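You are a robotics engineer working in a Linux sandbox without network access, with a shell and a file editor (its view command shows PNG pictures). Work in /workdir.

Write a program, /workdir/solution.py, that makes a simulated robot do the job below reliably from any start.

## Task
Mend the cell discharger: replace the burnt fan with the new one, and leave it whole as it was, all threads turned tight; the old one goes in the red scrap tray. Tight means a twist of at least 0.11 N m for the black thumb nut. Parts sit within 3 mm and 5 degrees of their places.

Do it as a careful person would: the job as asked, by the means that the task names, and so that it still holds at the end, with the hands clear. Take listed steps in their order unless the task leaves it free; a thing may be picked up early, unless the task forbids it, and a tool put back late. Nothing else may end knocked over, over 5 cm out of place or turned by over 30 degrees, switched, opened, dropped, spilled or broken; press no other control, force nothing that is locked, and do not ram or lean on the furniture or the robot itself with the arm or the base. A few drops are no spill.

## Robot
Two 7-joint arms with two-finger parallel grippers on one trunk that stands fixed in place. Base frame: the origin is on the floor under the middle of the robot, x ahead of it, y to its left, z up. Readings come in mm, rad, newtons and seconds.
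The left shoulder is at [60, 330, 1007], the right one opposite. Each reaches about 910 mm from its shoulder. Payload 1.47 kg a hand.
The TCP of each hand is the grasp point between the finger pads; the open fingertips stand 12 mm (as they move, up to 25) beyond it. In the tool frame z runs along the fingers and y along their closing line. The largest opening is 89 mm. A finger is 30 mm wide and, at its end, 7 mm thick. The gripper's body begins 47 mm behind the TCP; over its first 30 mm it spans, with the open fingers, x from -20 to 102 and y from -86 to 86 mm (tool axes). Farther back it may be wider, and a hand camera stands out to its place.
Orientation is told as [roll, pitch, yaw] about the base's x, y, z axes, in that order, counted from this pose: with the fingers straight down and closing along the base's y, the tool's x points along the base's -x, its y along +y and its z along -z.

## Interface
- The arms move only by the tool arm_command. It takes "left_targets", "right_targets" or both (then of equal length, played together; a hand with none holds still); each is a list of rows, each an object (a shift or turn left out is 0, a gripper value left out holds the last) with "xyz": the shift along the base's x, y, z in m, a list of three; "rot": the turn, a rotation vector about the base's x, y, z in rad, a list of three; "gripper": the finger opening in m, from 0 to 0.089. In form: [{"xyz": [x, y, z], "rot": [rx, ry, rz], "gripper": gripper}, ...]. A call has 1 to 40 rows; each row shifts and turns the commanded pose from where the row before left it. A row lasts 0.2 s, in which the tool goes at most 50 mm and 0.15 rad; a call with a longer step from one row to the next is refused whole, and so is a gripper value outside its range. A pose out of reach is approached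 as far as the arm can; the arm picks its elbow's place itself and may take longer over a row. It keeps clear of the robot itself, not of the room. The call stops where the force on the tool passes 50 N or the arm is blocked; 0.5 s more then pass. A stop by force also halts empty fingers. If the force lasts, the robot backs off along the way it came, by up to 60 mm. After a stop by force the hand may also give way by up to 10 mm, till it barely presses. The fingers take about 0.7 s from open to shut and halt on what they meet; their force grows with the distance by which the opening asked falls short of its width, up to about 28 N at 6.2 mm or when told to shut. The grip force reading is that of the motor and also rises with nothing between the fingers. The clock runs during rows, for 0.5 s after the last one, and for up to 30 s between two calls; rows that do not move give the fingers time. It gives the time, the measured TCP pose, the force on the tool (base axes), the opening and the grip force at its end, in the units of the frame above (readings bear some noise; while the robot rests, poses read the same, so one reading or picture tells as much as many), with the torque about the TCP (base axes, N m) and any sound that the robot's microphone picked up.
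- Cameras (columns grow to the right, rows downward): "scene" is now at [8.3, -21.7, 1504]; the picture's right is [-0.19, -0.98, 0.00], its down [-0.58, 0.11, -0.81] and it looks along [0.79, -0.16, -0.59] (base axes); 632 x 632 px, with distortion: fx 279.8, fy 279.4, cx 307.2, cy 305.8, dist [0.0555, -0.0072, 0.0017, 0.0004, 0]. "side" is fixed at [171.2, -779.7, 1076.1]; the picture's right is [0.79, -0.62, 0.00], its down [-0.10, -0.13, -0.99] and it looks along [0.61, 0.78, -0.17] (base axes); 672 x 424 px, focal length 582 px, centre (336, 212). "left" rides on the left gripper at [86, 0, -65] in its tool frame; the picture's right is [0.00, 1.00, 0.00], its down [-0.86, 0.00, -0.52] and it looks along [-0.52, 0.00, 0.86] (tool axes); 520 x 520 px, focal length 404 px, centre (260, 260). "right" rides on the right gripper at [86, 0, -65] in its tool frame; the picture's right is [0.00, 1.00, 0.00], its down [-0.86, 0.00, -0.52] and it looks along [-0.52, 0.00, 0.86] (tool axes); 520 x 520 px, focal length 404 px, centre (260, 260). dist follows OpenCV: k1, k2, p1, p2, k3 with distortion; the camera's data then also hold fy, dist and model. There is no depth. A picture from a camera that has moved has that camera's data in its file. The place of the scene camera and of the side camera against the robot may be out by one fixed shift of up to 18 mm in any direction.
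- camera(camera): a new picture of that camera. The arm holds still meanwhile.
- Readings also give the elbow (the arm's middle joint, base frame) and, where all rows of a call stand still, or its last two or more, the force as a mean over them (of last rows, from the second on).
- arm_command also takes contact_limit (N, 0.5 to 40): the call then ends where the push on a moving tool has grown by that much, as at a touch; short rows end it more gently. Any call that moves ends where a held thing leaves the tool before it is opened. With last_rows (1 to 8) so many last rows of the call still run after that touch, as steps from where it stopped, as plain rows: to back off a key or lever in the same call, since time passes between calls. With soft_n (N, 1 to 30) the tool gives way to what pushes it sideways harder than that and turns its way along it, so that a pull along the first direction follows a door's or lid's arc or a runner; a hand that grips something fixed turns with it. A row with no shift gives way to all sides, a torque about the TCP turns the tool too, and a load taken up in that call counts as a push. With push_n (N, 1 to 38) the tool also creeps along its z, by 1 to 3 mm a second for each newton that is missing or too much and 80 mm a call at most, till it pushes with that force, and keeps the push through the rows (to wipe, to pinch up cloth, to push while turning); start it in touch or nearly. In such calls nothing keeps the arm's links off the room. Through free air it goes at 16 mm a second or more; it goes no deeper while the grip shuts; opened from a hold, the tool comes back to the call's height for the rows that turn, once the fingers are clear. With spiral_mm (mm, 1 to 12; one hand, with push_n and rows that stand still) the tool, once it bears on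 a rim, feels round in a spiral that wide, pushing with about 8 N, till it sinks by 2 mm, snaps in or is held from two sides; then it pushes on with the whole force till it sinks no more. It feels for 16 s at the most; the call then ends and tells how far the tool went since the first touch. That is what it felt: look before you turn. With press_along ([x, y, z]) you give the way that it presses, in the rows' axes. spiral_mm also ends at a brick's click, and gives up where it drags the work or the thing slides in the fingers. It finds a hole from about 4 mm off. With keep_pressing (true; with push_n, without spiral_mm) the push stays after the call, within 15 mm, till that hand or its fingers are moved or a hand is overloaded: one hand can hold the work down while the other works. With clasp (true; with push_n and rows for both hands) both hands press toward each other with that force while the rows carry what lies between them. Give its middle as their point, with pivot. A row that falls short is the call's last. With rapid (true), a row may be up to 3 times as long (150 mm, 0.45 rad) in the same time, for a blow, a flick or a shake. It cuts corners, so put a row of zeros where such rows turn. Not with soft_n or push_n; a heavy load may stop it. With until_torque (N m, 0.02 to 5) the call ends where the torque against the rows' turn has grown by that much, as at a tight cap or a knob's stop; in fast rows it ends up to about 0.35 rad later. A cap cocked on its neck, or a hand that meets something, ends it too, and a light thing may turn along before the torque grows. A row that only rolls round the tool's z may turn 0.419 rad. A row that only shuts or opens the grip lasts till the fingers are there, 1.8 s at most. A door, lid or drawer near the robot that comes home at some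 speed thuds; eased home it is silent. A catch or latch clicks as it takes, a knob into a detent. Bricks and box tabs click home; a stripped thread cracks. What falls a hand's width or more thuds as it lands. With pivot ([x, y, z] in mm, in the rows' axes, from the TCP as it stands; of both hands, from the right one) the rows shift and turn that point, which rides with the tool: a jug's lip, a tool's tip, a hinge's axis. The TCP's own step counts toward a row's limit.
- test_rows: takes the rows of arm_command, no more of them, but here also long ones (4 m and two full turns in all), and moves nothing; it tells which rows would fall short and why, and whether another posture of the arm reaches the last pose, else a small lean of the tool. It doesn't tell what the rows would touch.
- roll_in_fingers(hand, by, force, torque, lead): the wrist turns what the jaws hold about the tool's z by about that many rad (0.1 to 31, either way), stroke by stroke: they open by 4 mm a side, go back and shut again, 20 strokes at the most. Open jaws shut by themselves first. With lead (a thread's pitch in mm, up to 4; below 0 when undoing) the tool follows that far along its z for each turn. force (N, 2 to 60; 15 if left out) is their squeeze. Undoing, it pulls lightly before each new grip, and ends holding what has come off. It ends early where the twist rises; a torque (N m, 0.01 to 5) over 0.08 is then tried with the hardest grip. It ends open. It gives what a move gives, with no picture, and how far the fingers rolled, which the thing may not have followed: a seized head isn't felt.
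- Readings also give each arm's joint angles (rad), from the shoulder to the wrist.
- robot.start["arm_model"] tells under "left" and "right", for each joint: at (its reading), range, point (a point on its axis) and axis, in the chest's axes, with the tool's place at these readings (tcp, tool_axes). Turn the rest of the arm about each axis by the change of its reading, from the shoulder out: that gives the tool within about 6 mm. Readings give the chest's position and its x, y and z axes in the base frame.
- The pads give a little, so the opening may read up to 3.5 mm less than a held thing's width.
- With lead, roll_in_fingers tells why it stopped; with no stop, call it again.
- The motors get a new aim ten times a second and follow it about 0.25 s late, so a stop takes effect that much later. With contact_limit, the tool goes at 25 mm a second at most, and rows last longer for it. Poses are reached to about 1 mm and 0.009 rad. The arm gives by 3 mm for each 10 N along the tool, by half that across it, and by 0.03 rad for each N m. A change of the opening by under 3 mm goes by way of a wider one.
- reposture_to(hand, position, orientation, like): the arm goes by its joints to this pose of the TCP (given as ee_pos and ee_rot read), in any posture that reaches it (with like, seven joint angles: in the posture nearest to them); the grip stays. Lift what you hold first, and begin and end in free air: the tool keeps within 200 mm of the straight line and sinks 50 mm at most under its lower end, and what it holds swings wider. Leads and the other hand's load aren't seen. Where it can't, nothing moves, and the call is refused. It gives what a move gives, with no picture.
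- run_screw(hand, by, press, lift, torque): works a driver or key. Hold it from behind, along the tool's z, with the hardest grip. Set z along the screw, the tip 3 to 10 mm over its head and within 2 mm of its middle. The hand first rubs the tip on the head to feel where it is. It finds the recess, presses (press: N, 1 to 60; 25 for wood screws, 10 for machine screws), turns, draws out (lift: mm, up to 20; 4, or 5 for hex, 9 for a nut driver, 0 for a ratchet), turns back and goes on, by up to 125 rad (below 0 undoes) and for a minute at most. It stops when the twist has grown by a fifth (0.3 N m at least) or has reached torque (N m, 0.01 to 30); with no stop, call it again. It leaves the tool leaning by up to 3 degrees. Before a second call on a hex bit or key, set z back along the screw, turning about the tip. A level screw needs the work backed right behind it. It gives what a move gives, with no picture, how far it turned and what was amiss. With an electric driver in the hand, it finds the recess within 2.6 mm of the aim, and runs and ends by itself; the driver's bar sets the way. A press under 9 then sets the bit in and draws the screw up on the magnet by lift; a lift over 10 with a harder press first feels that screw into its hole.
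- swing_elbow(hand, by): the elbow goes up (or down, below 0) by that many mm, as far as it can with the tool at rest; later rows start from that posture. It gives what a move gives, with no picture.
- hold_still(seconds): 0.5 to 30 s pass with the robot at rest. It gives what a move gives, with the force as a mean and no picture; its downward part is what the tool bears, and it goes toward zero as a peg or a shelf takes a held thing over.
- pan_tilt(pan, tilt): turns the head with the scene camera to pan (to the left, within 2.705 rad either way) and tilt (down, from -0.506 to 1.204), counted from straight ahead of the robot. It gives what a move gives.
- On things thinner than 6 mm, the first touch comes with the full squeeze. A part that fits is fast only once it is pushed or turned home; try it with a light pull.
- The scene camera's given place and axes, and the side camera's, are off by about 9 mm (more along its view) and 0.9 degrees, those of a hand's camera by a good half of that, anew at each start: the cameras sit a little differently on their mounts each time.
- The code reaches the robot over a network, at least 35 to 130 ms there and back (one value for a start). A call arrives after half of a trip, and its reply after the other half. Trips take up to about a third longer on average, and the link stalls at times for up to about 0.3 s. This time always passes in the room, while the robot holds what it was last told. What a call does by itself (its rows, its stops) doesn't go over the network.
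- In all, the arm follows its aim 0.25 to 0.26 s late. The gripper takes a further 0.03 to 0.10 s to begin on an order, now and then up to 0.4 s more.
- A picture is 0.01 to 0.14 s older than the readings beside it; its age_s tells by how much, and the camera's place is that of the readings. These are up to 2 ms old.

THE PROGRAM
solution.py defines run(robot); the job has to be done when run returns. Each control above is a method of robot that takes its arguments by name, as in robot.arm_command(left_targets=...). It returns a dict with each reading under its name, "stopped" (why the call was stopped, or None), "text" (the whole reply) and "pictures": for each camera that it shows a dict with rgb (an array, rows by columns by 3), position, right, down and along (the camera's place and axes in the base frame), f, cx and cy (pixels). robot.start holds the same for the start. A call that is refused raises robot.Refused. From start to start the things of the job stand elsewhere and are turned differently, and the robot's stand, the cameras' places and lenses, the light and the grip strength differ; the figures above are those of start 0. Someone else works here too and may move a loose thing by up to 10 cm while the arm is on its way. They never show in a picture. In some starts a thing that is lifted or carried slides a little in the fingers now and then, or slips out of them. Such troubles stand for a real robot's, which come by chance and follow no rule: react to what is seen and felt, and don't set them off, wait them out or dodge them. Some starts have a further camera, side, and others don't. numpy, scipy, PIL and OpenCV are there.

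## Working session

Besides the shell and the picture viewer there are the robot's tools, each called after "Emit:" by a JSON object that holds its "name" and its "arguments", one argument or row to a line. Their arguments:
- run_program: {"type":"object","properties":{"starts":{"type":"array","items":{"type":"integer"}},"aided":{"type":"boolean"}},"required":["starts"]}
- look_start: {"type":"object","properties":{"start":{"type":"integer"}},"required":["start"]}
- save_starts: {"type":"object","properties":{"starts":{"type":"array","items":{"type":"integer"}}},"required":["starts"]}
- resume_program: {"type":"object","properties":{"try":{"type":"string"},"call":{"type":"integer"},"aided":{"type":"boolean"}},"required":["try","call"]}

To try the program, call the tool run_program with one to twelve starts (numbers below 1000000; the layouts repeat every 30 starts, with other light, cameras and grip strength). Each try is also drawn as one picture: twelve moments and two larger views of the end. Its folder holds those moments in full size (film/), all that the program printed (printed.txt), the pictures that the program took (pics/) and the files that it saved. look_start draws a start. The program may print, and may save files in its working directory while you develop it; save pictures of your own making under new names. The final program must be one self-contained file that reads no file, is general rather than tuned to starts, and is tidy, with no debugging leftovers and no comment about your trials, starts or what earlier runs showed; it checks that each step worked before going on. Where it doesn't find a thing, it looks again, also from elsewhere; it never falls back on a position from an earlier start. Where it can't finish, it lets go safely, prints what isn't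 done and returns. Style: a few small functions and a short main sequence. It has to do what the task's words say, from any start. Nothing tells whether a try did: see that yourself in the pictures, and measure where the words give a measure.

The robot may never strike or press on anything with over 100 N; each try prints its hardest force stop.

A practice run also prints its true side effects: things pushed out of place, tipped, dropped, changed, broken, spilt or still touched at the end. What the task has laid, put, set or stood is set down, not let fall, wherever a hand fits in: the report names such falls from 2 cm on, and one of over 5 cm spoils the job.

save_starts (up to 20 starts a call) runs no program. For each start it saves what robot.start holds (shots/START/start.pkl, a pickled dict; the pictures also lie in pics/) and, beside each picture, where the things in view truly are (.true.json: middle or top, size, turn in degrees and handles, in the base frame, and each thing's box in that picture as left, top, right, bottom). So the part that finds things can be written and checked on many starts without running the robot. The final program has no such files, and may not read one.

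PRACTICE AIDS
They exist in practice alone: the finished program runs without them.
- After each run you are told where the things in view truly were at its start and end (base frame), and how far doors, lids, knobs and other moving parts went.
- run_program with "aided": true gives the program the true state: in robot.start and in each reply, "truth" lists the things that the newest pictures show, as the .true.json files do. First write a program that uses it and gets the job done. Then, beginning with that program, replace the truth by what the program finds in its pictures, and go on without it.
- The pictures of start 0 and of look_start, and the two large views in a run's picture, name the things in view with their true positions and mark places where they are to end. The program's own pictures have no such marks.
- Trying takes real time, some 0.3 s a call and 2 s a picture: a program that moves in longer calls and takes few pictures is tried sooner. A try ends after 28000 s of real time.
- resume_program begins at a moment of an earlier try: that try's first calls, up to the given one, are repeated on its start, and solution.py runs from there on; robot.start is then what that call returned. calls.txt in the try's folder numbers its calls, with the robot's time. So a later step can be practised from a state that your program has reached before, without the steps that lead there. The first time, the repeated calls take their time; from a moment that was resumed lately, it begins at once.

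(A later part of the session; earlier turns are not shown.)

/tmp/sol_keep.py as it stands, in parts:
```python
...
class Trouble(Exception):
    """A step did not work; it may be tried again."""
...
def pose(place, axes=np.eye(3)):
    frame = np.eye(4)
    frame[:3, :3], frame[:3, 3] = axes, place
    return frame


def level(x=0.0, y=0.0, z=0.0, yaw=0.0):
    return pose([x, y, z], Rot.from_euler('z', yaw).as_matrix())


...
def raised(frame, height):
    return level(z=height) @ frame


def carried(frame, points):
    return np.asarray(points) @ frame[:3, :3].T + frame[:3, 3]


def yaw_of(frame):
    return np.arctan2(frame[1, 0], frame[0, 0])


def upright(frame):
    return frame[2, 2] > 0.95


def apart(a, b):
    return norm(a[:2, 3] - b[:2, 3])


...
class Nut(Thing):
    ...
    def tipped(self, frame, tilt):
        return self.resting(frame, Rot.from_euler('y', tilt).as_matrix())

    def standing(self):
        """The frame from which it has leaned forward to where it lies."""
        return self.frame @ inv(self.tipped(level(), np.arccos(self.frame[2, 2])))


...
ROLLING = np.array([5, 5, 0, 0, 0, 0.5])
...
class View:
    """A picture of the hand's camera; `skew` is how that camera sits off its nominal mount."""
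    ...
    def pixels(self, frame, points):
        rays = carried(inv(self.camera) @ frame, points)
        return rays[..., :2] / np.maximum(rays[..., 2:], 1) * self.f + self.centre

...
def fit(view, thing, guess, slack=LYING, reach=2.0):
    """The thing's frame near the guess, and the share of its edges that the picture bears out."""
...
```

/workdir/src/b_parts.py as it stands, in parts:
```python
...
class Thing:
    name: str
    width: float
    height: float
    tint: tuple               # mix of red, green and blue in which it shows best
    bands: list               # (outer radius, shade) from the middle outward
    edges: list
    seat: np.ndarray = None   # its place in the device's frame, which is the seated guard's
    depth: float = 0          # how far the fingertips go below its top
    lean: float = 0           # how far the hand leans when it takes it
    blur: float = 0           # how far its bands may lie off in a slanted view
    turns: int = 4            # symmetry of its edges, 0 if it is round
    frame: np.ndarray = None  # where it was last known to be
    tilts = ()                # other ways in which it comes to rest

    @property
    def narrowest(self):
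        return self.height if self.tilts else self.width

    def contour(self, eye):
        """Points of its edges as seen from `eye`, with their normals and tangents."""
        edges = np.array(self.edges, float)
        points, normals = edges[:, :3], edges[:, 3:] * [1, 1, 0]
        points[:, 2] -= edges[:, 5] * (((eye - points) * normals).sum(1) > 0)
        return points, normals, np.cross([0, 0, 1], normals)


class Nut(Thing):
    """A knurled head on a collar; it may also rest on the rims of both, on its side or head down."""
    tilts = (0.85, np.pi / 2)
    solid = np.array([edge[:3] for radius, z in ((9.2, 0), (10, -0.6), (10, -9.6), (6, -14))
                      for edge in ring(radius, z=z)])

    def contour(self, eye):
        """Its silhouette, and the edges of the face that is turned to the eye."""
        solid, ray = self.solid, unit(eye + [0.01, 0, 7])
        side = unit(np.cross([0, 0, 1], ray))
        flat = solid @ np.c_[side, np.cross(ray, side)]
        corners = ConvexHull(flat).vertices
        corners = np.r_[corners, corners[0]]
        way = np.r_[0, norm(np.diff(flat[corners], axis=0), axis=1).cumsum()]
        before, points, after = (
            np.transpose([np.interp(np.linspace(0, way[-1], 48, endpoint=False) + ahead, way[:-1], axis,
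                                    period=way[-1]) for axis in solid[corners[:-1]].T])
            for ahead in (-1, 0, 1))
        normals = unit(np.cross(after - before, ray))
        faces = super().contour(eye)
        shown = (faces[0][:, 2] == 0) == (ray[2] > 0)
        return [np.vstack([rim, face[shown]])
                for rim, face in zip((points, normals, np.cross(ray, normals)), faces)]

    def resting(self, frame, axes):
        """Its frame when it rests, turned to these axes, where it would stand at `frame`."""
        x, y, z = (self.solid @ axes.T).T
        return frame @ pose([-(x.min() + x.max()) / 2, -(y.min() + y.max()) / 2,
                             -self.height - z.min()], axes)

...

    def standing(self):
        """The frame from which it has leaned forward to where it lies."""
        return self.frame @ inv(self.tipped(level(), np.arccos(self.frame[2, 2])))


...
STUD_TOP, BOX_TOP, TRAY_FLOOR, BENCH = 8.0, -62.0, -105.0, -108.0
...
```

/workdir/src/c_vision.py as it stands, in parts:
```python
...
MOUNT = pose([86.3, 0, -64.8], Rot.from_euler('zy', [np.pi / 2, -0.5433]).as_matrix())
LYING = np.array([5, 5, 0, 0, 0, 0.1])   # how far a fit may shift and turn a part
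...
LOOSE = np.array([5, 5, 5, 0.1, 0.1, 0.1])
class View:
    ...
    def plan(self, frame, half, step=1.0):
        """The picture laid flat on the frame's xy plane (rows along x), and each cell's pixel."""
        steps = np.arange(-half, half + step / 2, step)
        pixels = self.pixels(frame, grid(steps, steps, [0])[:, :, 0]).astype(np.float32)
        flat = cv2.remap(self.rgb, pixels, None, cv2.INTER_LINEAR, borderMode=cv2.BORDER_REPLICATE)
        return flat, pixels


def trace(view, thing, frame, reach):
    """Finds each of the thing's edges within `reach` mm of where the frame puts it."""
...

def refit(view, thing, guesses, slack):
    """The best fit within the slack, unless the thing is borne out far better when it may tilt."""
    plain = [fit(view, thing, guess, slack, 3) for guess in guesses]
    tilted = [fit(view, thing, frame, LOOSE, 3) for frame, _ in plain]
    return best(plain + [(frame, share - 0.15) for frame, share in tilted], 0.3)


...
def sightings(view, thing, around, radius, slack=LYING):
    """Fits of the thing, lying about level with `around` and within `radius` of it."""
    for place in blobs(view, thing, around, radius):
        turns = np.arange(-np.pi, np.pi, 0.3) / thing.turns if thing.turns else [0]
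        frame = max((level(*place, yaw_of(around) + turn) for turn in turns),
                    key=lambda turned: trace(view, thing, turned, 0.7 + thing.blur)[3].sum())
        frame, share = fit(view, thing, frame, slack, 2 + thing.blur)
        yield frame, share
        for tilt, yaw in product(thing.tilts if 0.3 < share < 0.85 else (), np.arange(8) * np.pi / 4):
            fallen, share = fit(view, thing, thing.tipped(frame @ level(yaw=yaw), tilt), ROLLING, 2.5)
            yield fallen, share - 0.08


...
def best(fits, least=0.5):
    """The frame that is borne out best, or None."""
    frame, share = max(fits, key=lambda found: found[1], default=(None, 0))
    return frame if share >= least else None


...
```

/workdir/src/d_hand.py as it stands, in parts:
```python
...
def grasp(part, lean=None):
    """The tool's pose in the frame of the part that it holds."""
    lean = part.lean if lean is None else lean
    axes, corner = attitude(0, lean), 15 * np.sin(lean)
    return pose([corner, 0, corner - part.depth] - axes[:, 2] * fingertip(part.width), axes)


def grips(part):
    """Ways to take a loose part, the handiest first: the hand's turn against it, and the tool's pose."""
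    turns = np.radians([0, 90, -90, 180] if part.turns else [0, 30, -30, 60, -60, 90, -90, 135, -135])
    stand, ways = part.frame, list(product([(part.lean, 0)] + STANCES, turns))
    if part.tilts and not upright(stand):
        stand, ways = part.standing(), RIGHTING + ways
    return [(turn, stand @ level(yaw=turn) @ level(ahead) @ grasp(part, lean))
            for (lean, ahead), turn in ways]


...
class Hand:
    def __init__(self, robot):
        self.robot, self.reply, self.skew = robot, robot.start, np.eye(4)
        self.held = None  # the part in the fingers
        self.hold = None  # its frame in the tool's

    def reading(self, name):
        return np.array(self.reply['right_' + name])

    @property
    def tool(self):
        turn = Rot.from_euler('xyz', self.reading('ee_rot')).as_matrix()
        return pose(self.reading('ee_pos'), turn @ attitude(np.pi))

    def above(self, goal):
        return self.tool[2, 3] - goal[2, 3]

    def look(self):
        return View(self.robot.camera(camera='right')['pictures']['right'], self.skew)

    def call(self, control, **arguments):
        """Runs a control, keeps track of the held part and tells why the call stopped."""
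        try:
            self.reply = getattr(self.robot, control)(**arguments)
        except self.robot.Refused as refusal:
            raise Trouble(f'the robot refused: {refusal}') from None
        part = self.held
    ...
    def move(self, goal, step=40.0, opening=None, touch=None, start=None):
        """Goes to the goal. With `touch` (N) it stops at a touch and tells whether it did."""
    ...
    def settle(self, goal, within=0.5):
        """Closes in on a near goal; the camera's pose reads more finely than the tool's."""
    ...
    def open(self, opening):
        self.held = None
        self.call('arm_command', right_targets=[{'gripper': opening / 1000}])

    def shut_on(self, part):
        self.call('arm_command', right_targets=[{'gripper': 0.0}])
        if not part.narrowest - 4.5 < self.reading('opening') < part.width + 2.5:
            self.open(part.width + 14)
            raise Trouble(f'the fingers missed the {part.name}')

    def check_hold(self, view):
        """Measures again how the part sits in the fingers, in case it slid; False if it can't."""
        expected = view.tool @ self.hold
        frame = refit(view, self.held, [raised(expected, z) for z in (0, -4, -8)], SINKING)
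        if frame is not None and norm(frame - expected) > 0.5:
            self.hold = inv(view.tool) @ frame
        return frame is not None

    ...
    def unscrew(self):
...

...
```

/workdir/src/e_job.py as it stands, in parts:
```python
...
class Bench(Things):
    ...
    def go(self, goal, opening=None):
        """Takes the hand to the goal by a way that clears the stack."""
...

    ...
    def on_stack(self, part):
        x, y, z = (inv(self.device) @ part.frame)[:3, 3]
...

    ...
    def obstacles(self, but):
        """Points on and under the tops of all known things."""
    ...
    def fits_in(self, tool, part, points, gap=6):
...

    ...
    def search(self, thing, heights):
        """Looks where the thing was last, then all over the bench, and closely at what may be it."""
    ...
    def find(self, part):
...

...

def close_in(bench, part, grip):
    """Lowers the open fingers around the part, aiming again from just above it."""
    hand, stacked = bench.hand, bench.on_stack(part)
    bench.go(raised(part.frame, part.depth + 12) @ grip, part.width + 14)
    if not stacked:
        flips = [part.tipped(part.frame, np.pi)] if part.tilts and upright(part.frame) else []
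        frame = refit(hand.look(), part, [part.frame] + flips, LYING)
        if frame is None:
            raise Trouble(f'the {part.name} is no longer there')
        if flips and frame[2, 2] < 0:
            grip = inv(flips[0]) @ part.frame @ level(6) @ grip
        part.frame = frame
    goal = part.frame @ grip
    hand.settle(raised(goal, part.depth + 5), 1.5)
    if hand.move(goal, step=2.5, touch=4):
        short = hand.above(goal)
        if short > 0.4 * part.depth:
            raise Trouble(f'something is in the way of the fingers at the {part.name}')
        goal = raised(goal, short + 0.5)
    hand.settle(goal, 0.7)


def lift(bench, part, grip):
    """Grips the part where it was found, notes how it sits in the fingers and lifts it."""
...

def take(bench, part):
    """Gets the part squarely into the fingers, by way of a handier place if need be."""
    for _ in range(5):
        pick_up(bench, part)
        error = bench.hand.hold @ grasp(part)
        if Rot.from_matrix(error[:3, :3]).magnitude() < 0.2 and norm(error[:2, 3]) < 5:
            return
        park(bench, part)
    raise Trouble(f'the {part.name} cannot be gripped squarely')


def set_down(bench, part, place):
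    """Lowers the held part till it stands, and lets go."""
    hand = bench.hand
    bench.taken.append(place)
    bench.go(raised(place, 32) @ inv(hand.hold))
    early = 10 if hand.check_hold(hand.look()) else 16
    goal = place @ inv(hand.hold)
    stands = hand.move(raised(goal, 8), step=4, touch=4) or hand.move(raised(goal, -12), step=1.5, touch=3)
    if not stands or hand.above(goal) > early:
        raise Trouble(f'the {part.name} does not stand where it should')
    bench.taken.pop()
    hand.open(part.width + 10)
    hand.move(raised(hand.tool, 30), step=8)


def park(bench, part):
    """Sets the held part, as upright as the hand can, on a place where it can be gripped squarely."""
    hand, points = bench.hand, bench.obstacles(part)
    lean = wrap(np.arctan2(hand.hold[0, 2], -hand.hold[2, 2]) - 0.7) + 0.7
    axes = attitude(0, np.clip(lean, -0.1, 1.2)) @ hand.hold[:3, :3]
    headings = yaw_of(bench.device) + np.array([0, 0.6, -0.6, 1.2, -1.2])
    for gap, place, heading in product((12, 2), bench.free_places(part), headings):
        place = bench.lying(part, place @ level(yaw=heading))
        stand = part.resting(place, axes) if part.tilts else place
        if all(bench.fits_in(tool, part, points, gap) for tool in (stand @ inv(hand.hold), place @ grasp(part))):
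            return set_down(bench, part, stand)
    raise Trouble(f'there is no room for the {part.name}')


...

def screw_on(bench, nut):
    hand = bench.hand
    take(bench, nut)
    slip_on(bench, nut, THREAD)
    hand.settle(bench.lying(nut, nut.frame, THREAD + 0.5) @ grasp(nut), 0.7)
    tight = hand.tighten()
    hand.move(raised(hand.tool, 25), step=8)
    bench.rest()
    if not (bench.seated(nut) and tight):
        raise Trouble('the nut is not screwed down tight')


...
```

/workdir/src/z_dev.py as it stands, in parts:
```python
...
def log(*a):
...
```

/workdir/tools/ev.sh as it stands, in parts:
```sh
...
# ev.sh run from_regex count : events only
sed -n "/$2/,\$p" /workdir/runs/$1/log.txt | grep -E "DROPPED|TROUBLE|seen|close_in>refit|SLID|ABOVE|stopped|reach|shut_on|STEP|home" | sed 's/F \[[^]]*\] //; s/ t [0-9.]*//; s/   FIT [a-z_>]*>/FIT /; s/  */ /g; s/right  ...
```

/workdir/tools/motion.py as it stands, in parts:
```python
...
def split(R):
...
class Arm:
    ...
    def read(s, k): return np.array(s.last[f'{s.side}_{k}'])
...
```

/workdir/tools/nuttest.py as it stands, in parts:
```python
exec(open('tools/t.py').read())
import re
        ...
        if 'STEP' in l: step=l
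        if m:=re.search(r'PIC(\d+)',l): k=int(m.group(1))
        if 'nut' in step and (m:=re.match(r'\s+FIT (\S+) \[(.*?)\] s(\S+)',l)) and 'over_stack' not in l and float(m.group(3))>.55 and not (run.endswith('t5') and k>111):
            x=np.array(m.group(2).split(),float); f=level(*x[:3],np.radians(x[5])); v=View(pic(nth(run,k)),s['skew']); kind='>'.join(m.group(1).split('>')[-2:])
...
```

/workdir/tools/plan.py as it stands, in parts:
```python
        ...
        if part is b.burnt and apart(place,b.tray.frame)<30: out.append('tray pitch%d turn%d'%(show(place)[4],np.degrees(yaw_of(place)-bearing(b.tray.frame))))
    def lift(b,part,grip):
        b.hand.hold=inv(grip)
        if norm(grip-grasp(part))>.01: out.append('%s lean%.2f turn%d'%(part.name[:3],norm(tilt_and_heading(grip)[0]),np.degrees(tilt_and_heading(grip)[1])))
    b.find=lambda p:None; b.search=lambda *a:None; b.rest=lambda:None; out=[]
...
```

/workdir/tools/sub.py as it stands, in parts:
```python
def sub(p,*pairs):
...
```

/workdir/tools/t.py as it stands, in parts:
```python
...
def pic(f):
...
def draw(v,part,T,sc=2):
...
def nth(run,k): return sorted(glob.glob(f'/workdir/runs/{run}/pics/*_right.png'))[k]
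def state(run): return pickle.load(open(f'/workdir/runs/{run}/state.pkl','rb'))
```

```bash
cd /workdir && cat > /tmp/n8.py <<'EOF'
exec(open('tools/t.py').read())
import re
nut=nuts[0]; ims=[]
def tl(f): a=f[:3,2]; return '(t%d az%d)'%(np.degrees(np.arccos(a[2].clip(-1,1))),np.degrees(np.arctan2(a[1],a[0])))
def poses(stand): return [stand,nut.tipped(stand,np.pi)]+[nut.tipped(stand@level(yaw=k*np.pi/4),t) for t in nut.tilts for k in range(8)]
for run in sys.argv[1:]:
    s=state(run); k=0; on=False
    for l in open(f'runs/{run}/log.txt'):
        on|='DROPPED' in l
        if m:=re.search(r'PIC(\d+)',l): k=int(m.group(1))
        if on and (m:=re.match(r'\s+FIT (\S+) \[(.*?)\] s(\S+)',l)):
            x=np.array(m.group(2).split(),float); f=pose(x[:3],Rot.from_euler('xyz',x[3:],degrees=True).as_matrix())
            if 'search' in l: k0,f0,s0=k,f,m.group(3)
            if 'close_in>refit' in l and float(m.group(3))>.1 and f0[2,3]<770 and (not upright(f0) or not upright(f) or float(m.group(3))<.85):
                nut.frame=f0; st=nut.standing(); out=[]
                for kk in (k0,k):
                    v=View(pic(nth(run,kk)),s['skew']); F=sorted((fit(v,nut,g,ROLLING,3) for g in poses(st)),key=lambda q:-q[1])
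                    G=[F[0]]+[q for q in F if q[0][:3,2]@F[0][0][:3,2]<.85][:1]
                    out.append(' '.join('%s%.2f'%(tl(a),b) for a,b in G))
                    u=(v.pixels(F[0][0],[0,0,-7])*3).astype(int); ims.append((255*(np.pad(draw(v,nut,F[0][0],3),((200,200),(200,200),(0,0)))[u[1]+80:u[1]+320,u[0]+80:u[0]+320]/255)**.5).astype('uint8'))
                print(run[1:].replace('start',''),k,'log',tl(f0),s0,m.group(3),'| far',out[0],'| near',out[1])
ims+=[0*ims[0]]*(-len(ims)%8)
cv2.imwrite('v/a.png',np.vstack([np.hstack(ims[k:k+8]) for k in range(0,len(ims),8)]))
EOF
python /tmp/n8.py 022_start11 022_start8
```

```text
22_11 31 log (t90 az-98) 0.86 0.47 | far (t89 az-98)0.96 (t0 az128)0.62 | near (t89 az-99)0.47 (t89 az78)0.43
22_11 38 log (t90 az90) 0.68 0.96 | far (t89 az90)0.76 (t48 az-95)0.68 | near (t89 az90)0.96 (t90 az-88)0.41
22_11 47 log (t48 az1) 0.92 0.69 | far (t48 az1)1.00 (t89 az0)0.63 | near (t48 az-1)0.69 (t0 az0)0.56
22_11 54 log (t90 az-9) 0.88 0.62 | far (t90 az-9)0.97 (t48 az-13)0.69 | near (t90 az-9)0.62 (t89 az172)0.57
22_11 63 log (t48 az-43) 0.61 0.44 | far (t48 az-105)0.68 (t89 az-145)0.68 | near (t89 az86)0.81 (t48 az45)0.62
22_8 26 log (t0 az0) 0.69 0.90 | far (t180 az-91)0.72 (t0 az0)0.69 | near (t180 az-91)0.93 (t0 az0)0.49
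22_8 38 log (t90 az20) 0.86 0.87 | far (t90 az20)0.94 (t48 az27)0.65 | near (t90 az20)0.87 (t89 az-158)0.59
22_8 54 log (t90 az-155) 0.74 0.60 | far (t89 az-155)0.81 (t89 az-58)0.65 | near (t89 az-155)0.60 (t89 az24)0.51
22_8 75 log (t0 az0) 0.79 0.90 | far (t180 az5)0.82 (t0 az0)0.79 | near (t180 az7)0.88 (t48 az-106)0.44
22_8 82 log (t90 az16) 0.85 0.82 | far (t90 az16)0.93 (t48 az20)0.59 | near (t90 az18)0.84 (t89 az-161)0.56
22_8 98 log (t90 az144) 0.63 0.50 | far (t89 az145)0.74 (t48 az-69)0.60 | near (t89 az147)0.50 (t90 az-34)0.46
22_8 106 log (t90 az24) 0.61 0.29 | far (t90 az22)0.74 (t48 az-25)0.63 | near (t90 az112)0.54 (t89 az-66)0.53
22_8 114 log (t48 az-105) 0.64 0.40 | far (t89 az23)0.71 (t48 az-116)0.66 | near (t89 az-70)1.00 (t0 az-63)0.49
22_8 121 log (t48 az68) 0.92 0.65 | far (t48 az67)1.00 (t89 az5)0.60 | near (t48 az67)0.66 (t48 az133)0.59
```

View /workdir/v/a.png

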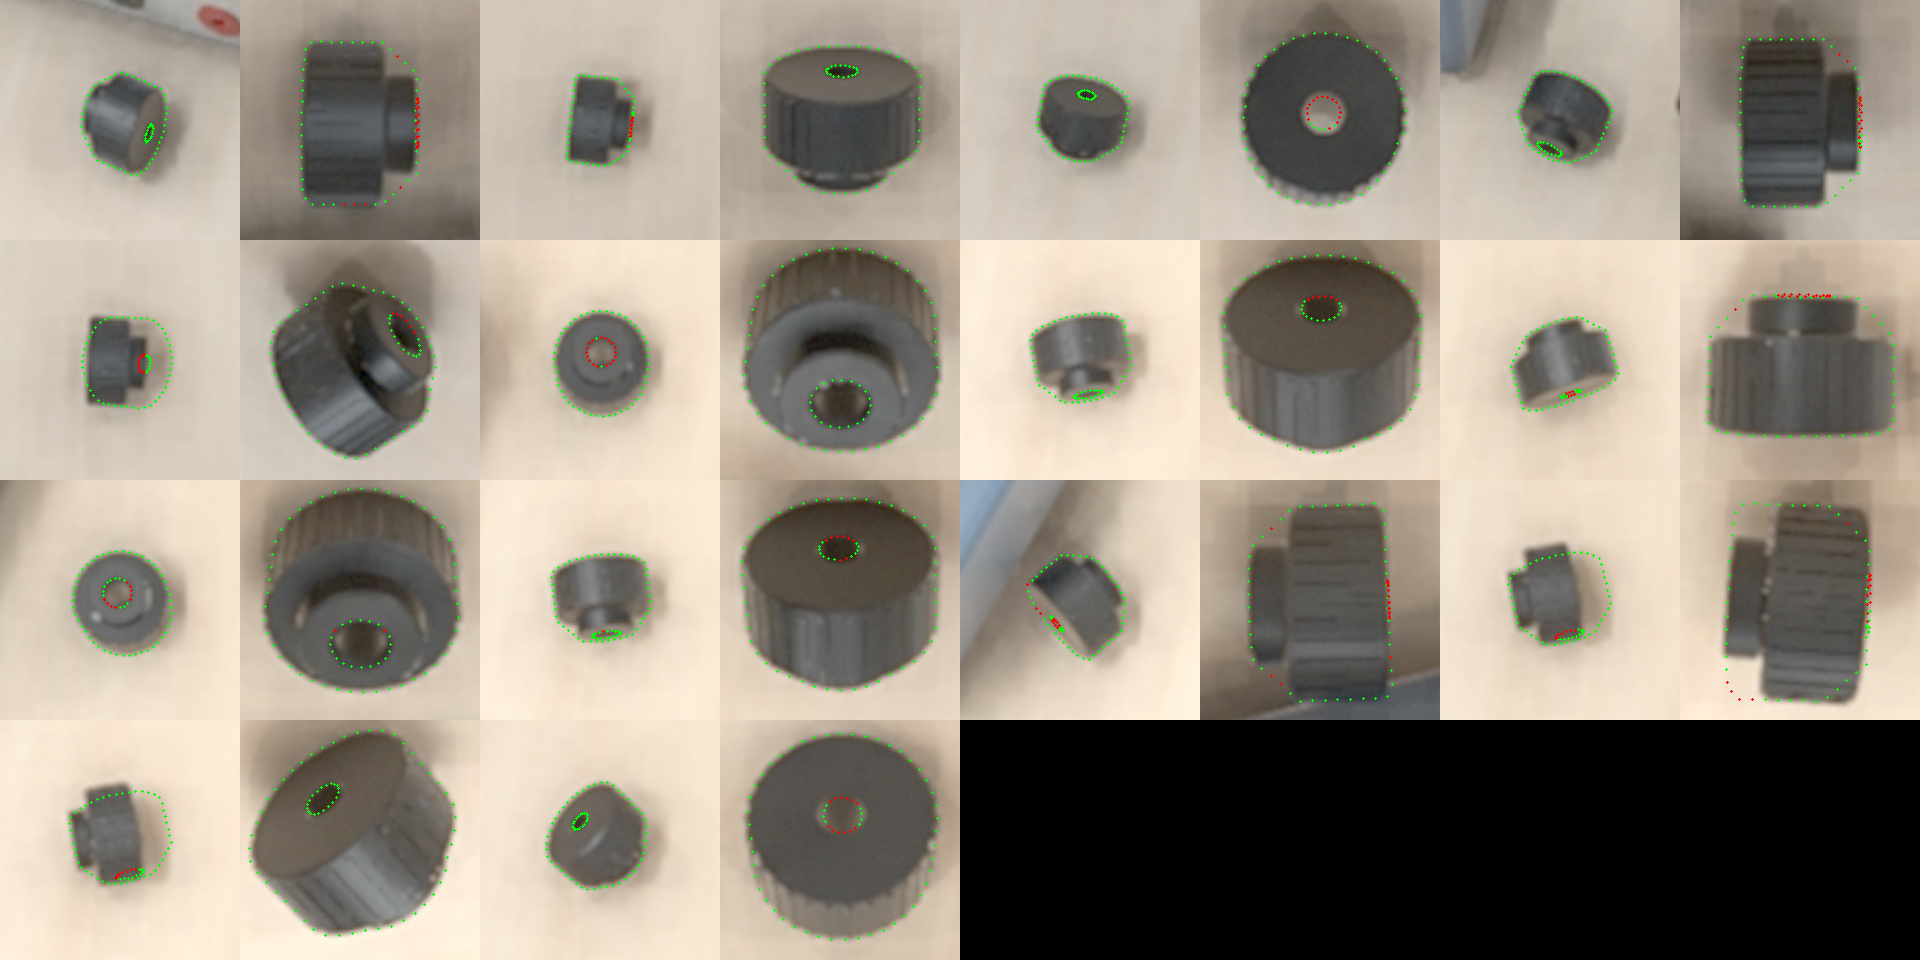

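```bash
cd /workdir && cat > /tmp/ed6.py <<'EOF'
import sys,re; sys.path.insert(0,'/workdir/tools')
from sub import sub
sub('/workdir/src/b_parts.py',
('''    tilts = ()                # other ways in which it comes to rest

    @property
    def narrowest(self):
        return self.height if self.tilts else self.width

''','''
    @property
    def narrowest(self):
        return self.width if self.turns else self.height

    def fallen(self, frame):
        """The other ways in which it may lie where it would stand at `frame`."""
        return []

'''),
("    tilts = (0.85, np.pi / 2)\n",""),
("shown = (faces[0][:, 2] == 0) == (ray[2] > 0)","shown = np.where(faces[0][:, 2] < 0, -ray[2], ray[2]) > 0.3"),
('''    def standing(self):''','''    def fallen(self, frame):
        ways = [(np.pi, 0), *product((0.85, np.pi / 2), np.arange(8) * np.pi / 4)]
        return [self.tipped(frame @ level(yaw=yaw), tilt) for tilt, yaw in ways]

    def standing(self):'''))
sub('/workdir/src/c_vision.py',
('''        frame = max((level(*place, yaw_of(around) + turn) for turn in turns),
                    key=lambda turned: trace(view, thing, turned, 0.7 + thing.blur)[3].sum())
        frame, share = fit(view, thing, frame, slack, 2 + thing.blur)
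        yield frame, share
        for tilt, yaw in product(thing.tilts if 0.3 < share < 0.85 else (), np.arange(8) * np.pi / 4):
            fallen, share = fit(view, thing, thing.tipped(frame @ level(yaw=yaw), tilt), ROLLING, 2.5)
            yield fallen, share - 0.08
''','''        guess = max((level(*place, yaw_of(around) + turn) for turn in turns),
                    key=lambda turned: trace(view, thing, turned, 0.7 + thing.blur)[3].sum())
        frame, share = fit(view, thing, guess, slack, 2 + thing.blur)
        yield frame, share
        for fallen in thing.fallen(guess) if 0.25 < share < 0.85 else []:
            frame, share = fit(view, thing, fallen, ROLLING, 2.5)
            yield frame, share - 0.08
'''))
sub('/workdir/src/d_hand.py',
("    if part.tilts and not upright(stand):","    if not (part.turns or upright(stand)):"))
s=open('/workdir/src/e_job.py').read()
a,b=s.index('def close_in('),s.index('def take(')
s=s[:a]+'''def choose_grip(bench, part):
    """The handiest grip for which there is room, and which has not failed before."""
    if not part.turns and upright(part.frame):
        part.frame = level(*part.frame[:3, 3], yaw_of(bench.device))
    if bench.on_stack(part) and upright(part.frame):
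        return grasp(part)
    points, gaps = bench.obstacles(part), [-30] if bench.on_stack(part) else [6, 0, -5]
    for gap, (turn, tool) in product(gaps, grips(part)):
        camera = carried(tool, MOUNT[:3, 3])
        if all(norm(camera - old) > 5 for old in bench.barred) and bench.fits_in(tool, part, points, gap):
            bench.barred.append(camera)
            if not part.turns and upright(part.frame):
                part.frame = part.frame @ level(yaw=turn)
            return inv(part.frame) @ tool
    raise Trouble(f'the hand cannot get at the {part.name}')


def hover(bench, part):
    """Brings the open fingers over the part and aims anew from there; gives the grip."""
    for _ in range(3):
        grip, before = choose_grip(bench, part), part.frame
        bench.go(raised(before, part.depth + 12) @ grip, part.width + 14)
        if bench.on_stack(part):
            return grip
        view, stand = bench.hand.look(), before if part.turns else part.standing()
        frame = refit(view, part, [before], LYING, [stand] + part.fallen(stand))
        if frame is None:
            break
        part.frame = frame
        if frame[:3, 2] @ before[:3, 2] > 0.9:
            return grip
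    raise Trouble(f'the {part.name} is not as it was seen')


def close_in(hand, part, goal):
    """Lowers the open fingers around the part."""
    hand.settle(raised(goal, part.depth + 5), 1.5)
    if hand.move(goal, step=2.5, touch=4):
        short = hand.above(goal)
        if short > 0.4 * part.depth:
            raise Trouble(f'something is in the way of the fingers at the {part.name}')
        goal = raised(goal, short + 0.5)
    hand.settle(goal, 0.7)


def pick_up(bench, part):
    """Finds the part, grips or unscrews it, notes how it sits in the fingers and lifts it."""
    bench.find(part)
    hand, stacked, grip = bench.hand, bench.on_stack(part), hover(bench, part)
    close_in(hand, part, part.frame @ grip)
    if part in bench.nuts and apart(part.frame, bench.device @ part.seat) < 5:
        if not hand.unscrew():
            raise Trouble('the nut does not come off')
        hand.held, hand.hold = part, inv(grip)
    else:
        hand.shut_on(part)
        view = hand.look()
        frame = best([fit(view, part, part.frame, reach=4)], 0.3)
        hand.held, hand.hold = part, inv(view.tool) @ (part.frame if frame is None else frame)
    top = bench.device[2, 3] + STUD_TOP + 12 + part.height if stacked else part.frame[2, 3] + 10
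    hand.move(raised(hand.tool, top - (hand.tool @ hand.hold)[2, 3]), step=2.5)
    bench.barred.clear()


'''+s[b:]
open('/workdir/src/e_job.py','w').write(s)
sub('/workdir/src/e_job.py',
("stand = part.resting(place, axes) if part.tilts else place","stand = place if part.turns else part.resting(place, axes)"),
("    early = 10 if hand.check_hold(hand.look()) else 16\n","    early = 10 * len(bench.taken) + (0 if hand.check_hold(hand.look()) else 6)\n"))
sub('/workdir/src/c_vision.py',
('''def refit(view, thing, guesses, slack):
    """The best fit within the slack, unless the thing is borne out far better when it may tilt."""
    plain = [fit(view, thing, guess, slack, 3) for guess in guesses]
    tilted = [fit(view, thing, frame, LOOSE, 3) for frame, _ in plain]
    return best(plain + [(frame, share - 0.15) for frame, share in tilted], 0.3)
''','''def refit(view, thing, guesses, slack, others=()):
    """The best fit within the slack, unless a tilt or another pose is borne out far better."""
    plain = [fit(view, thing, guess, slack, 3) for guess in guesses]
    odd = [fit(view, thing, frame, LOOSE, 3) for frame, _ in plain]
    odd += [fit(view, thing, other, ROLLING, 3) for other in others]
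    return best(plain + [(frame, share - 0.15) for frame, share in odd], 0.3)
'''))
sub('/workdir/tools/plan.py',
("""    def lift(b,part,grip):
        b.hand.hold=inv(grip)
""","""    def pick_up(b,part):
        grip=choose_grip(b,part); b.barred.clear(); b.hand.hold=inv(grip)
"""))
EOF
python /tmp/ed6.py; cat > /tmp/n9.py <<'EOF'
exec(open('tools/t.py').read())
import re
nut=nuts[0]; ims=[]
def tl(f): a=f[:3,2]; return '(t%d az%d)'%(np.degrees(np.arccos(a[2].clip(-1,1))),np.degrees(np.arctan2(a[1],a[0])))
for run in sys.argv[1:]:
    s=state(run); k=0; on=False
    for l in open(f'runs/{run}/log.txt'):
        on|='DROPPED' in l or 'screw_on' in l
        if m:=re.search(r'PIC(\d+)',l): k=int(m.group(1))
        if on and (m:=re.match(r'\s+FIT (\S+) \[(.*?)\] s(\S+)',l)):
            x=np.array(m.group(2).split(),float); f=pose(x[:3],Rot.from_euler('xyz',x[3:],degrees=True).as_matrix())
            if 'search' in l: k0,f0,s0=k,f,m.group(3)
            if 'close_in>refit' in l and float(m.group(3))>.1 and f0[2,3]<770:
                v=View(pic(nth(run,k0)),s['skew']); F=sorted(sightings(v,nut,level(*f0[:2,3],s['device'][2,3]-94),25),key=lambda q:-q[1])
                G=[F[0]]+[q for q in F if q[0][:3,2]@F[0][0][:3,2]<.85][:1]; nut.frame=F[0][0]; st=nut.standing()
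                g=refit(View(pic(nth(run,k)),s['skew']),nut,[nut.frame],LYING,[st]+nut.fallen(st))
                if not(upright(f0) and upright(F[0][0]) and g is not None and upright(g)): print(run[1:].replace('start',''),k,'log',tl(f0),'| far',*['%s%.2f'%(tl(a),b) for a,b in G],'| near',g is not None and tl(g))
EOF
(python /tmp/n9.py 022_start11 018_start8 015_start5 015_start28 > /tmp/o1.txt &  python /tmp/n9.py 022_start8 017_start3 015_start0 015_start9 > /tmp/o2.txt; wait); awk '!s[$0]++' /tmp/o1.txt /tmp/o2.txt | head -50
```

```text
22_11 31 log (t90 az-98) | far (t89 az-98)0.85 (t0 az0)0.63 | near (t89 az-99)
22_11 38 log (t90 az90) | far (t89 az91)0.84 (t89 az-89)0.80 | near (t89 az90)
22_11 47 log (t48 az1) | far (t48 az-6)0.91 (t89 az0)0.80 | near (t48 az-2)
22_11 54 log (t90 az-9) | far (t89 az-9)0.88 (t89 az154)0.63 | near (t89 az-9)
22_11 63 log (t48 az-43) | far (t89 az87)0.80 (t89 az-92)0.77 | near (t89 az86)
18_8 17 log (t0 az0) | far (t180 az-9)0.76 (t0 az0)0.75 | near (t180 az-10)
18_8 26 log (t90 az18) | far (t89 az18)0.84 (t89 az-162)0.63 | near (t89 az18)
18_8 43 log (t90 az-132) | far (t89 az-132)0.82 (t89 az-176)0.63 | near (t89 az-134)
15_5 113 log (t0 az0) | far (t48 az-136)0.83 (t89 az-130)0.65 | near (t48 az-138)
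22_8 26 log (t0 az0) | far (t0 az0)0.69 (t89 az-179)0.67 | near (t180 az-1)
22_8 38 log (t90 az20) | far (t89 az19)0.84 (t89 az-164)0.63 | near (t89 az20)
22_8 54 log (t90 az-155) | far (t89 az-155)0.84 (t89 az-104)0.65 | near (t89 az-155)
22_8 75 log (t0 az0) | far (t0 az0)0.78 (t180 az11)0.73 | near (t180 az-1)
22_8 82 log (t90 az16) | far (t89 az16)0.84 (t89 az-163)0.67 | near (t89 az18)
22_8 98 log (t90 az144) | far (t89 az145)0.69 (t89 az54)0.59 | near (t89 az147)
22_8 106 log (t90 az24) | far (t89 az38)0.59 (t89 az-141)0.57 | near (t89 az-70)
22_8 114 log (t48 az-105) | far (t89 az-71)0.77 (t89 az108)0.65 | near (t89 az-70)
22_8 121 log (t48 az68) | far (t48 az66)0.92 (t89 az8)0.65 | near (t48 az67)
17_3 17 log (t90 az175) | far (t89 az176)0.86 (t89 az-5)0.63 | near (t89 az175)
17_3 29 log (t48 az102) | far (t48 az103)0.92 (t0 az0)0.74 | near (t48 az105)
17_3 35 log (t0 az0) | far (t0 az0)0.78 (t180 az7)0.63 | near (t179 az-2)
17_3 42 log (t48 az175) | far (t48 az172)0.89 (t0 az0)0.68 | near (t43 az167)
17_3 57 log (t48 az-170) | far (t48 az-169)0.85 (t0 az0)0.69 | near (t48 az-171)
17_3 73 log (t90 az77) | far (t89 az77)0.77 (t89 az-105)0.65 | near (t89 az79)
17_3 80 log (t48 az23) | far (t48 az25)0.92 (t89 az18)0.86 | near (t39 az32)
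```

```bash
cd /workdir; ls; ls tools src; cat tools/build.sh; wc -l src/*
```

```text
pics
runs
shots
solution.py
src
src_015
start0
tools
v
src:
a_geometry.py
b_parts.py
c_vision.py
d_hand.py
e_job.py
z_dev.py

tools:
base.py
build.sh
c1.py
crop.py
ev.sh
geo.py
kin.py
lg.sh
mont.py
motion.py
nuttest.py
plan.py
scrapdbg.py
stats.py
sub.py
summ.py
t.py
t1.py
t2.py
t3.py
t4.py
t5.py
t6.py
vis0.py
#!/bin/bash
cd /workdir
cat src/[a-e]_*.py > solution.py
if [ -n "$1" ]; then cat src/z_dev.py >> solution.py; echo "DEV = '$1'" >> solution.py; fi
python -c "import solution" && wc -l solution.py
   72 src/a_geometry.py
  120 src/b_parts.py
  183 src/c_vision.py
  204 src/d_hand.py
  411 src/e_job.py
   58 src/z_dev.py
 1048 total
```

```bash
cd /workdir; cat src/a_geometry.py src/b_parts.py
```

```text
"""Replace the cell discharger's burnt fan with the right hand and its camera (mm, rad, N)."""
from contextlib import suppress
from dataclasses import dataclass
from functools import cache
from itertools import product

import cv2
import numpy as np
from numpy.linalg import inv, norm
from scipy.ndimage import gaussian_filter1d, map_coordinates, maximum_filter1d
from scipy.optimize import least_squares
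from scipy.spatial import ConvexHull
from scipy.spatial.transform import Rotation as Rot


class Trouble(Exception):
    """A step did not work; it may be tried again."""


# ---------------------------------------------------------------- poses

def pose(place, axes=np.eye(3)):
    frame = np.eye(4)
    frame[:3, :3], frame[:3, 3] = axes, place
    return frame


def level(x=0.0, y=0.0, z=0.0, yaw=0.0):
    return pose([x, y, z], Rot.from_euler('z', yaw).as_matrix())


def twist(six):
    return pose(six[:3], Rot.from_rotvec(six[3:6]).as_matrix())


def attitude(heading, lean=0.0, roll=0.0):
    """Tool axes with the camera's side toward `heading` and the fingers leaning that way."""
    return Rot.from_euler('xyz', [np.pi + roll, -lean, heading]).as_matrix()


def raised(frame, height):
    return level(z=height) @ frame


def carried(frame, points):
    return np.asarray(points) @ frame[:3, :3].T + frame[:3, 3]


def yaw_of(frame):
    return np.arctan2(frame[1, 0], frame[0, 0])


def upright(frame):
    return frame[2, 2] > 0.95


def apart(a, b):
    return norm(a[:2, 3] - b[:2, 3])


def wrap(angle):
    return (angle + np.pi) % (2 * np.pi) - np.pi


def unit(vectors):
    return vectors / (norm(vectors, axis=-1, keepdims=True) + 1e-9)


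def grid(*axes):
    return np.stack(np.meshgrid(*axes, indexing='ij'), -1)


# ---------------------------------------------------------------- the parts
# A part's frame lies in the middle of its top face. An edge is (x, y, z, nx, ny, wall): the part's
# tint falls along n, and a wall that faces the camera shows its lower end instead.

def ring(radius, sign=1, x=0, y=0, z=0):
    angles = np.linspace(0, 2 * np.pi, 4 * int(4 + radius * 0.6), endpoint=False) + 0.1
    return [(x + radius * c, y + radius * s, z, sign * c, sign * s, 0)
            for c, s in zip(np.cos(angles), np.sin(angles))]


def outline(half_x, half_y, wall=0.0):
    steps = list(product((-1, 1), np.linspace(-0.85, 0.85, 16)))
    return ([(s * half_x, t * half_y, 0, s, 0, wall) for s, t in steps]
            + [(t * half_x, s * half_y, 0, 0, s, wall) for s, t in steps])


def holes(sign):
    return [edge for at in product((-20, 20), repeat=2) for edge in ring(2.55, sign, *at)]


@dataclass(eq=False)
class Thing:
    name: str
    width: float
    height: float
    tint: tuple               # mix of red, green and blue in which it shows best
    bands: list               # (outer radius, shade) from the middle outward
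    edges: list
    seat: np.ndarray = None   # its place in the device's frame, which is the seated guard's
    depth: float = 0          # how far the fingertips go below its top
    lean: float = 0           # how far the hand leans when it takes it
    blur: float = 0           # how far its bands may lie off in a slanted view
    turns: int = 4            # symmetry of its edges, 0 if it is round
    frame: np.ndarray = None  # where it was last known to be

    @property
    def narrowest(self):
        return self.width if self.turns else self.height

    def fallen(self, frame):
        """The other ways in which it may lie where it would stand at `frame`."""
        return []

    def contour(self, eye):
        """Points of its edges as seen from `eye`, with their normals and tangents."""
        edges = np.array(self.edges, float)
        points, normals = edges[:, :3], edges[:, 3:] * [1, 1, 0]
        points[:, 2] -= edges[:, 5] * (((eye - points) * normals).sum(1) > 0)
        return points, normals, np.cross([0, 0, 1], normals)


class Nut(Thing):
    """A knurled head on a collar; it may also rest on the rims of both, on its side or head down."""
    solid = np.array([edge[:3] for radius, z in ((9.2, 0), (10, -0.6), (10, -9.6), (6, -14))
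                      for edge in ring(radius, z=z)])

    def contour(self, eye):
        """Its silhouette, and the edges of the face that is turned to the eye."""
        solid, ray = self.solid, unit(eye + [0.01, 0, 7])
        side = unit(np.cross([0, 0, 1], ray))
        flat = solid @ np.c_[side, np.cross(ray, side)]
        corners = ConvexHull(flat).vertices
        corners = np.r_[corners, corners[0]]
        way = np.r_[0, norm(np.diff(flat[corners], axis=0), axis=1).cumsum()]
        before, points, after = (
            np.transpose([np.interp(np.linspace(0, way[-1], 48, endpoint=False) + ahead, way[:-1], axis,
                                    period=way[-1]) for axis in solid[corners[:-1]].T])
            for ahead in (-1, 0, 1))
        normals = unit(np.cross(after - before, ray))
        faces = super().contour(eye)
        shown = np.where(faces[0][:, 2] < 0, -ray[2], ray[2]) > 0.3
        return [np.vstack([rim, face[shown]])
                for rim, face in zip((points, normals, np.cross(ray, normals)), faces)]

    def resting(self, frame, axes):
        """Its frame when it rests, turned to these axes, where it would stand at `frame`."""
        x, y, z = (self.solid @ axes.T).T
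        return frame @ pose([-(x.min() + x.max()) / 2, -(y.min() + y.max()) / 2,
                             -self.height - z.min()], axes)

    def tipped(self, frame, tilt):
        return self.resting(frame, Rot.from_euler('y', tilt).as_matrix())

    def fallen(self, frame):
        ways = [(np.pi, 0), *product((0.85, np.pi / 2), np.arange(8) * np.pi / 4)]
        return [self.tipped(frame @ level(yaw=yaw), tilt) for tilt, yaw in ways]

    def standing(self):
        """The frame from which it has leaned forward to where it lies."""
        return self.frame @ inv(self.tipped(level(), np.arccos(self.frame[2, 2])))


YELLOW, BLUE, DARK = (0.5, 0.5, -1), (0, 0, 1), (-0.5, -0.3, -0.2)
GRILLE = [(3.9, 1), (6.8, 0), (9.15, 1), (11.8, 0), (14.15, 1), (16.8, 0), (19.15, 1), (22.7, 0)]
BARS = [edge for radius, shade in GRILLE for edge in ring(radius, 2 * shade - 1)
        if min(abs(edge[0]), abs(edge[1])) > 2]
STUD_TOP, BOX_TOP, TRAY_FLOOR, BENCH = 8.0, -62.0, -105.0, -108.0
THREAD, PITCH = 4.3, 0.7


class Things:
    def __init__(self):
        self.guard = Thing('fan guard', 56, 8, YELLOW, GRILLE + [(27, 1)],
                           BARS + holes(-1) + outline(28, 28, wall=8), level(), depth=7.2)
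        self.filter = Thing('dust filter', 53, 8, BLUE, [(22.3, 0), (26, 1)],
                            ring(22.45, -1) + holes(-1), level(z=-8), depth=7.2)
        self.burnt = Thing('burnt fan', 50, 20, DARK,
                           [(10.7, 0.5), (23, 1), (26, 0.8), (32, 0.5), (40, 0)],
                           outline(25, 25, wall=20) + ring(10.7, -1) + ring(22.8) + holes(1),
                           level(z=-16), depth=18, lean=0.6)
        self.fan = Thing('new fan', 50, 20, DARK, [(10.7, 0), (24, 1)],
                         outline(25, 25, wall=20) + ring(10.7, -1), level(z=-16), depth=18)
        self.nuts = [Nut('thumb nut', 20, 14, DARK, [(10, 1), (14, 0.4), (22, 0)], ring(2) + ring(3, z=-14),
                         level(x, -x, 14), depth=11.5, blur=5, turns=0) for x in (20, -20)]
        self.label = Thing('discharger', 30, 0, YELLOW, [(15, 1), (25, 0.5), (32, 0)],
                           outline(15, 25), level(0, 75, -61), blur=3, turns=2)
        self.tray = Thing('scrap tray', 110, 28, (), [], outline(55, 65))
        self.parts = [*self.nuts, self.guard, self.filter, self.burnt, self.fan]
```

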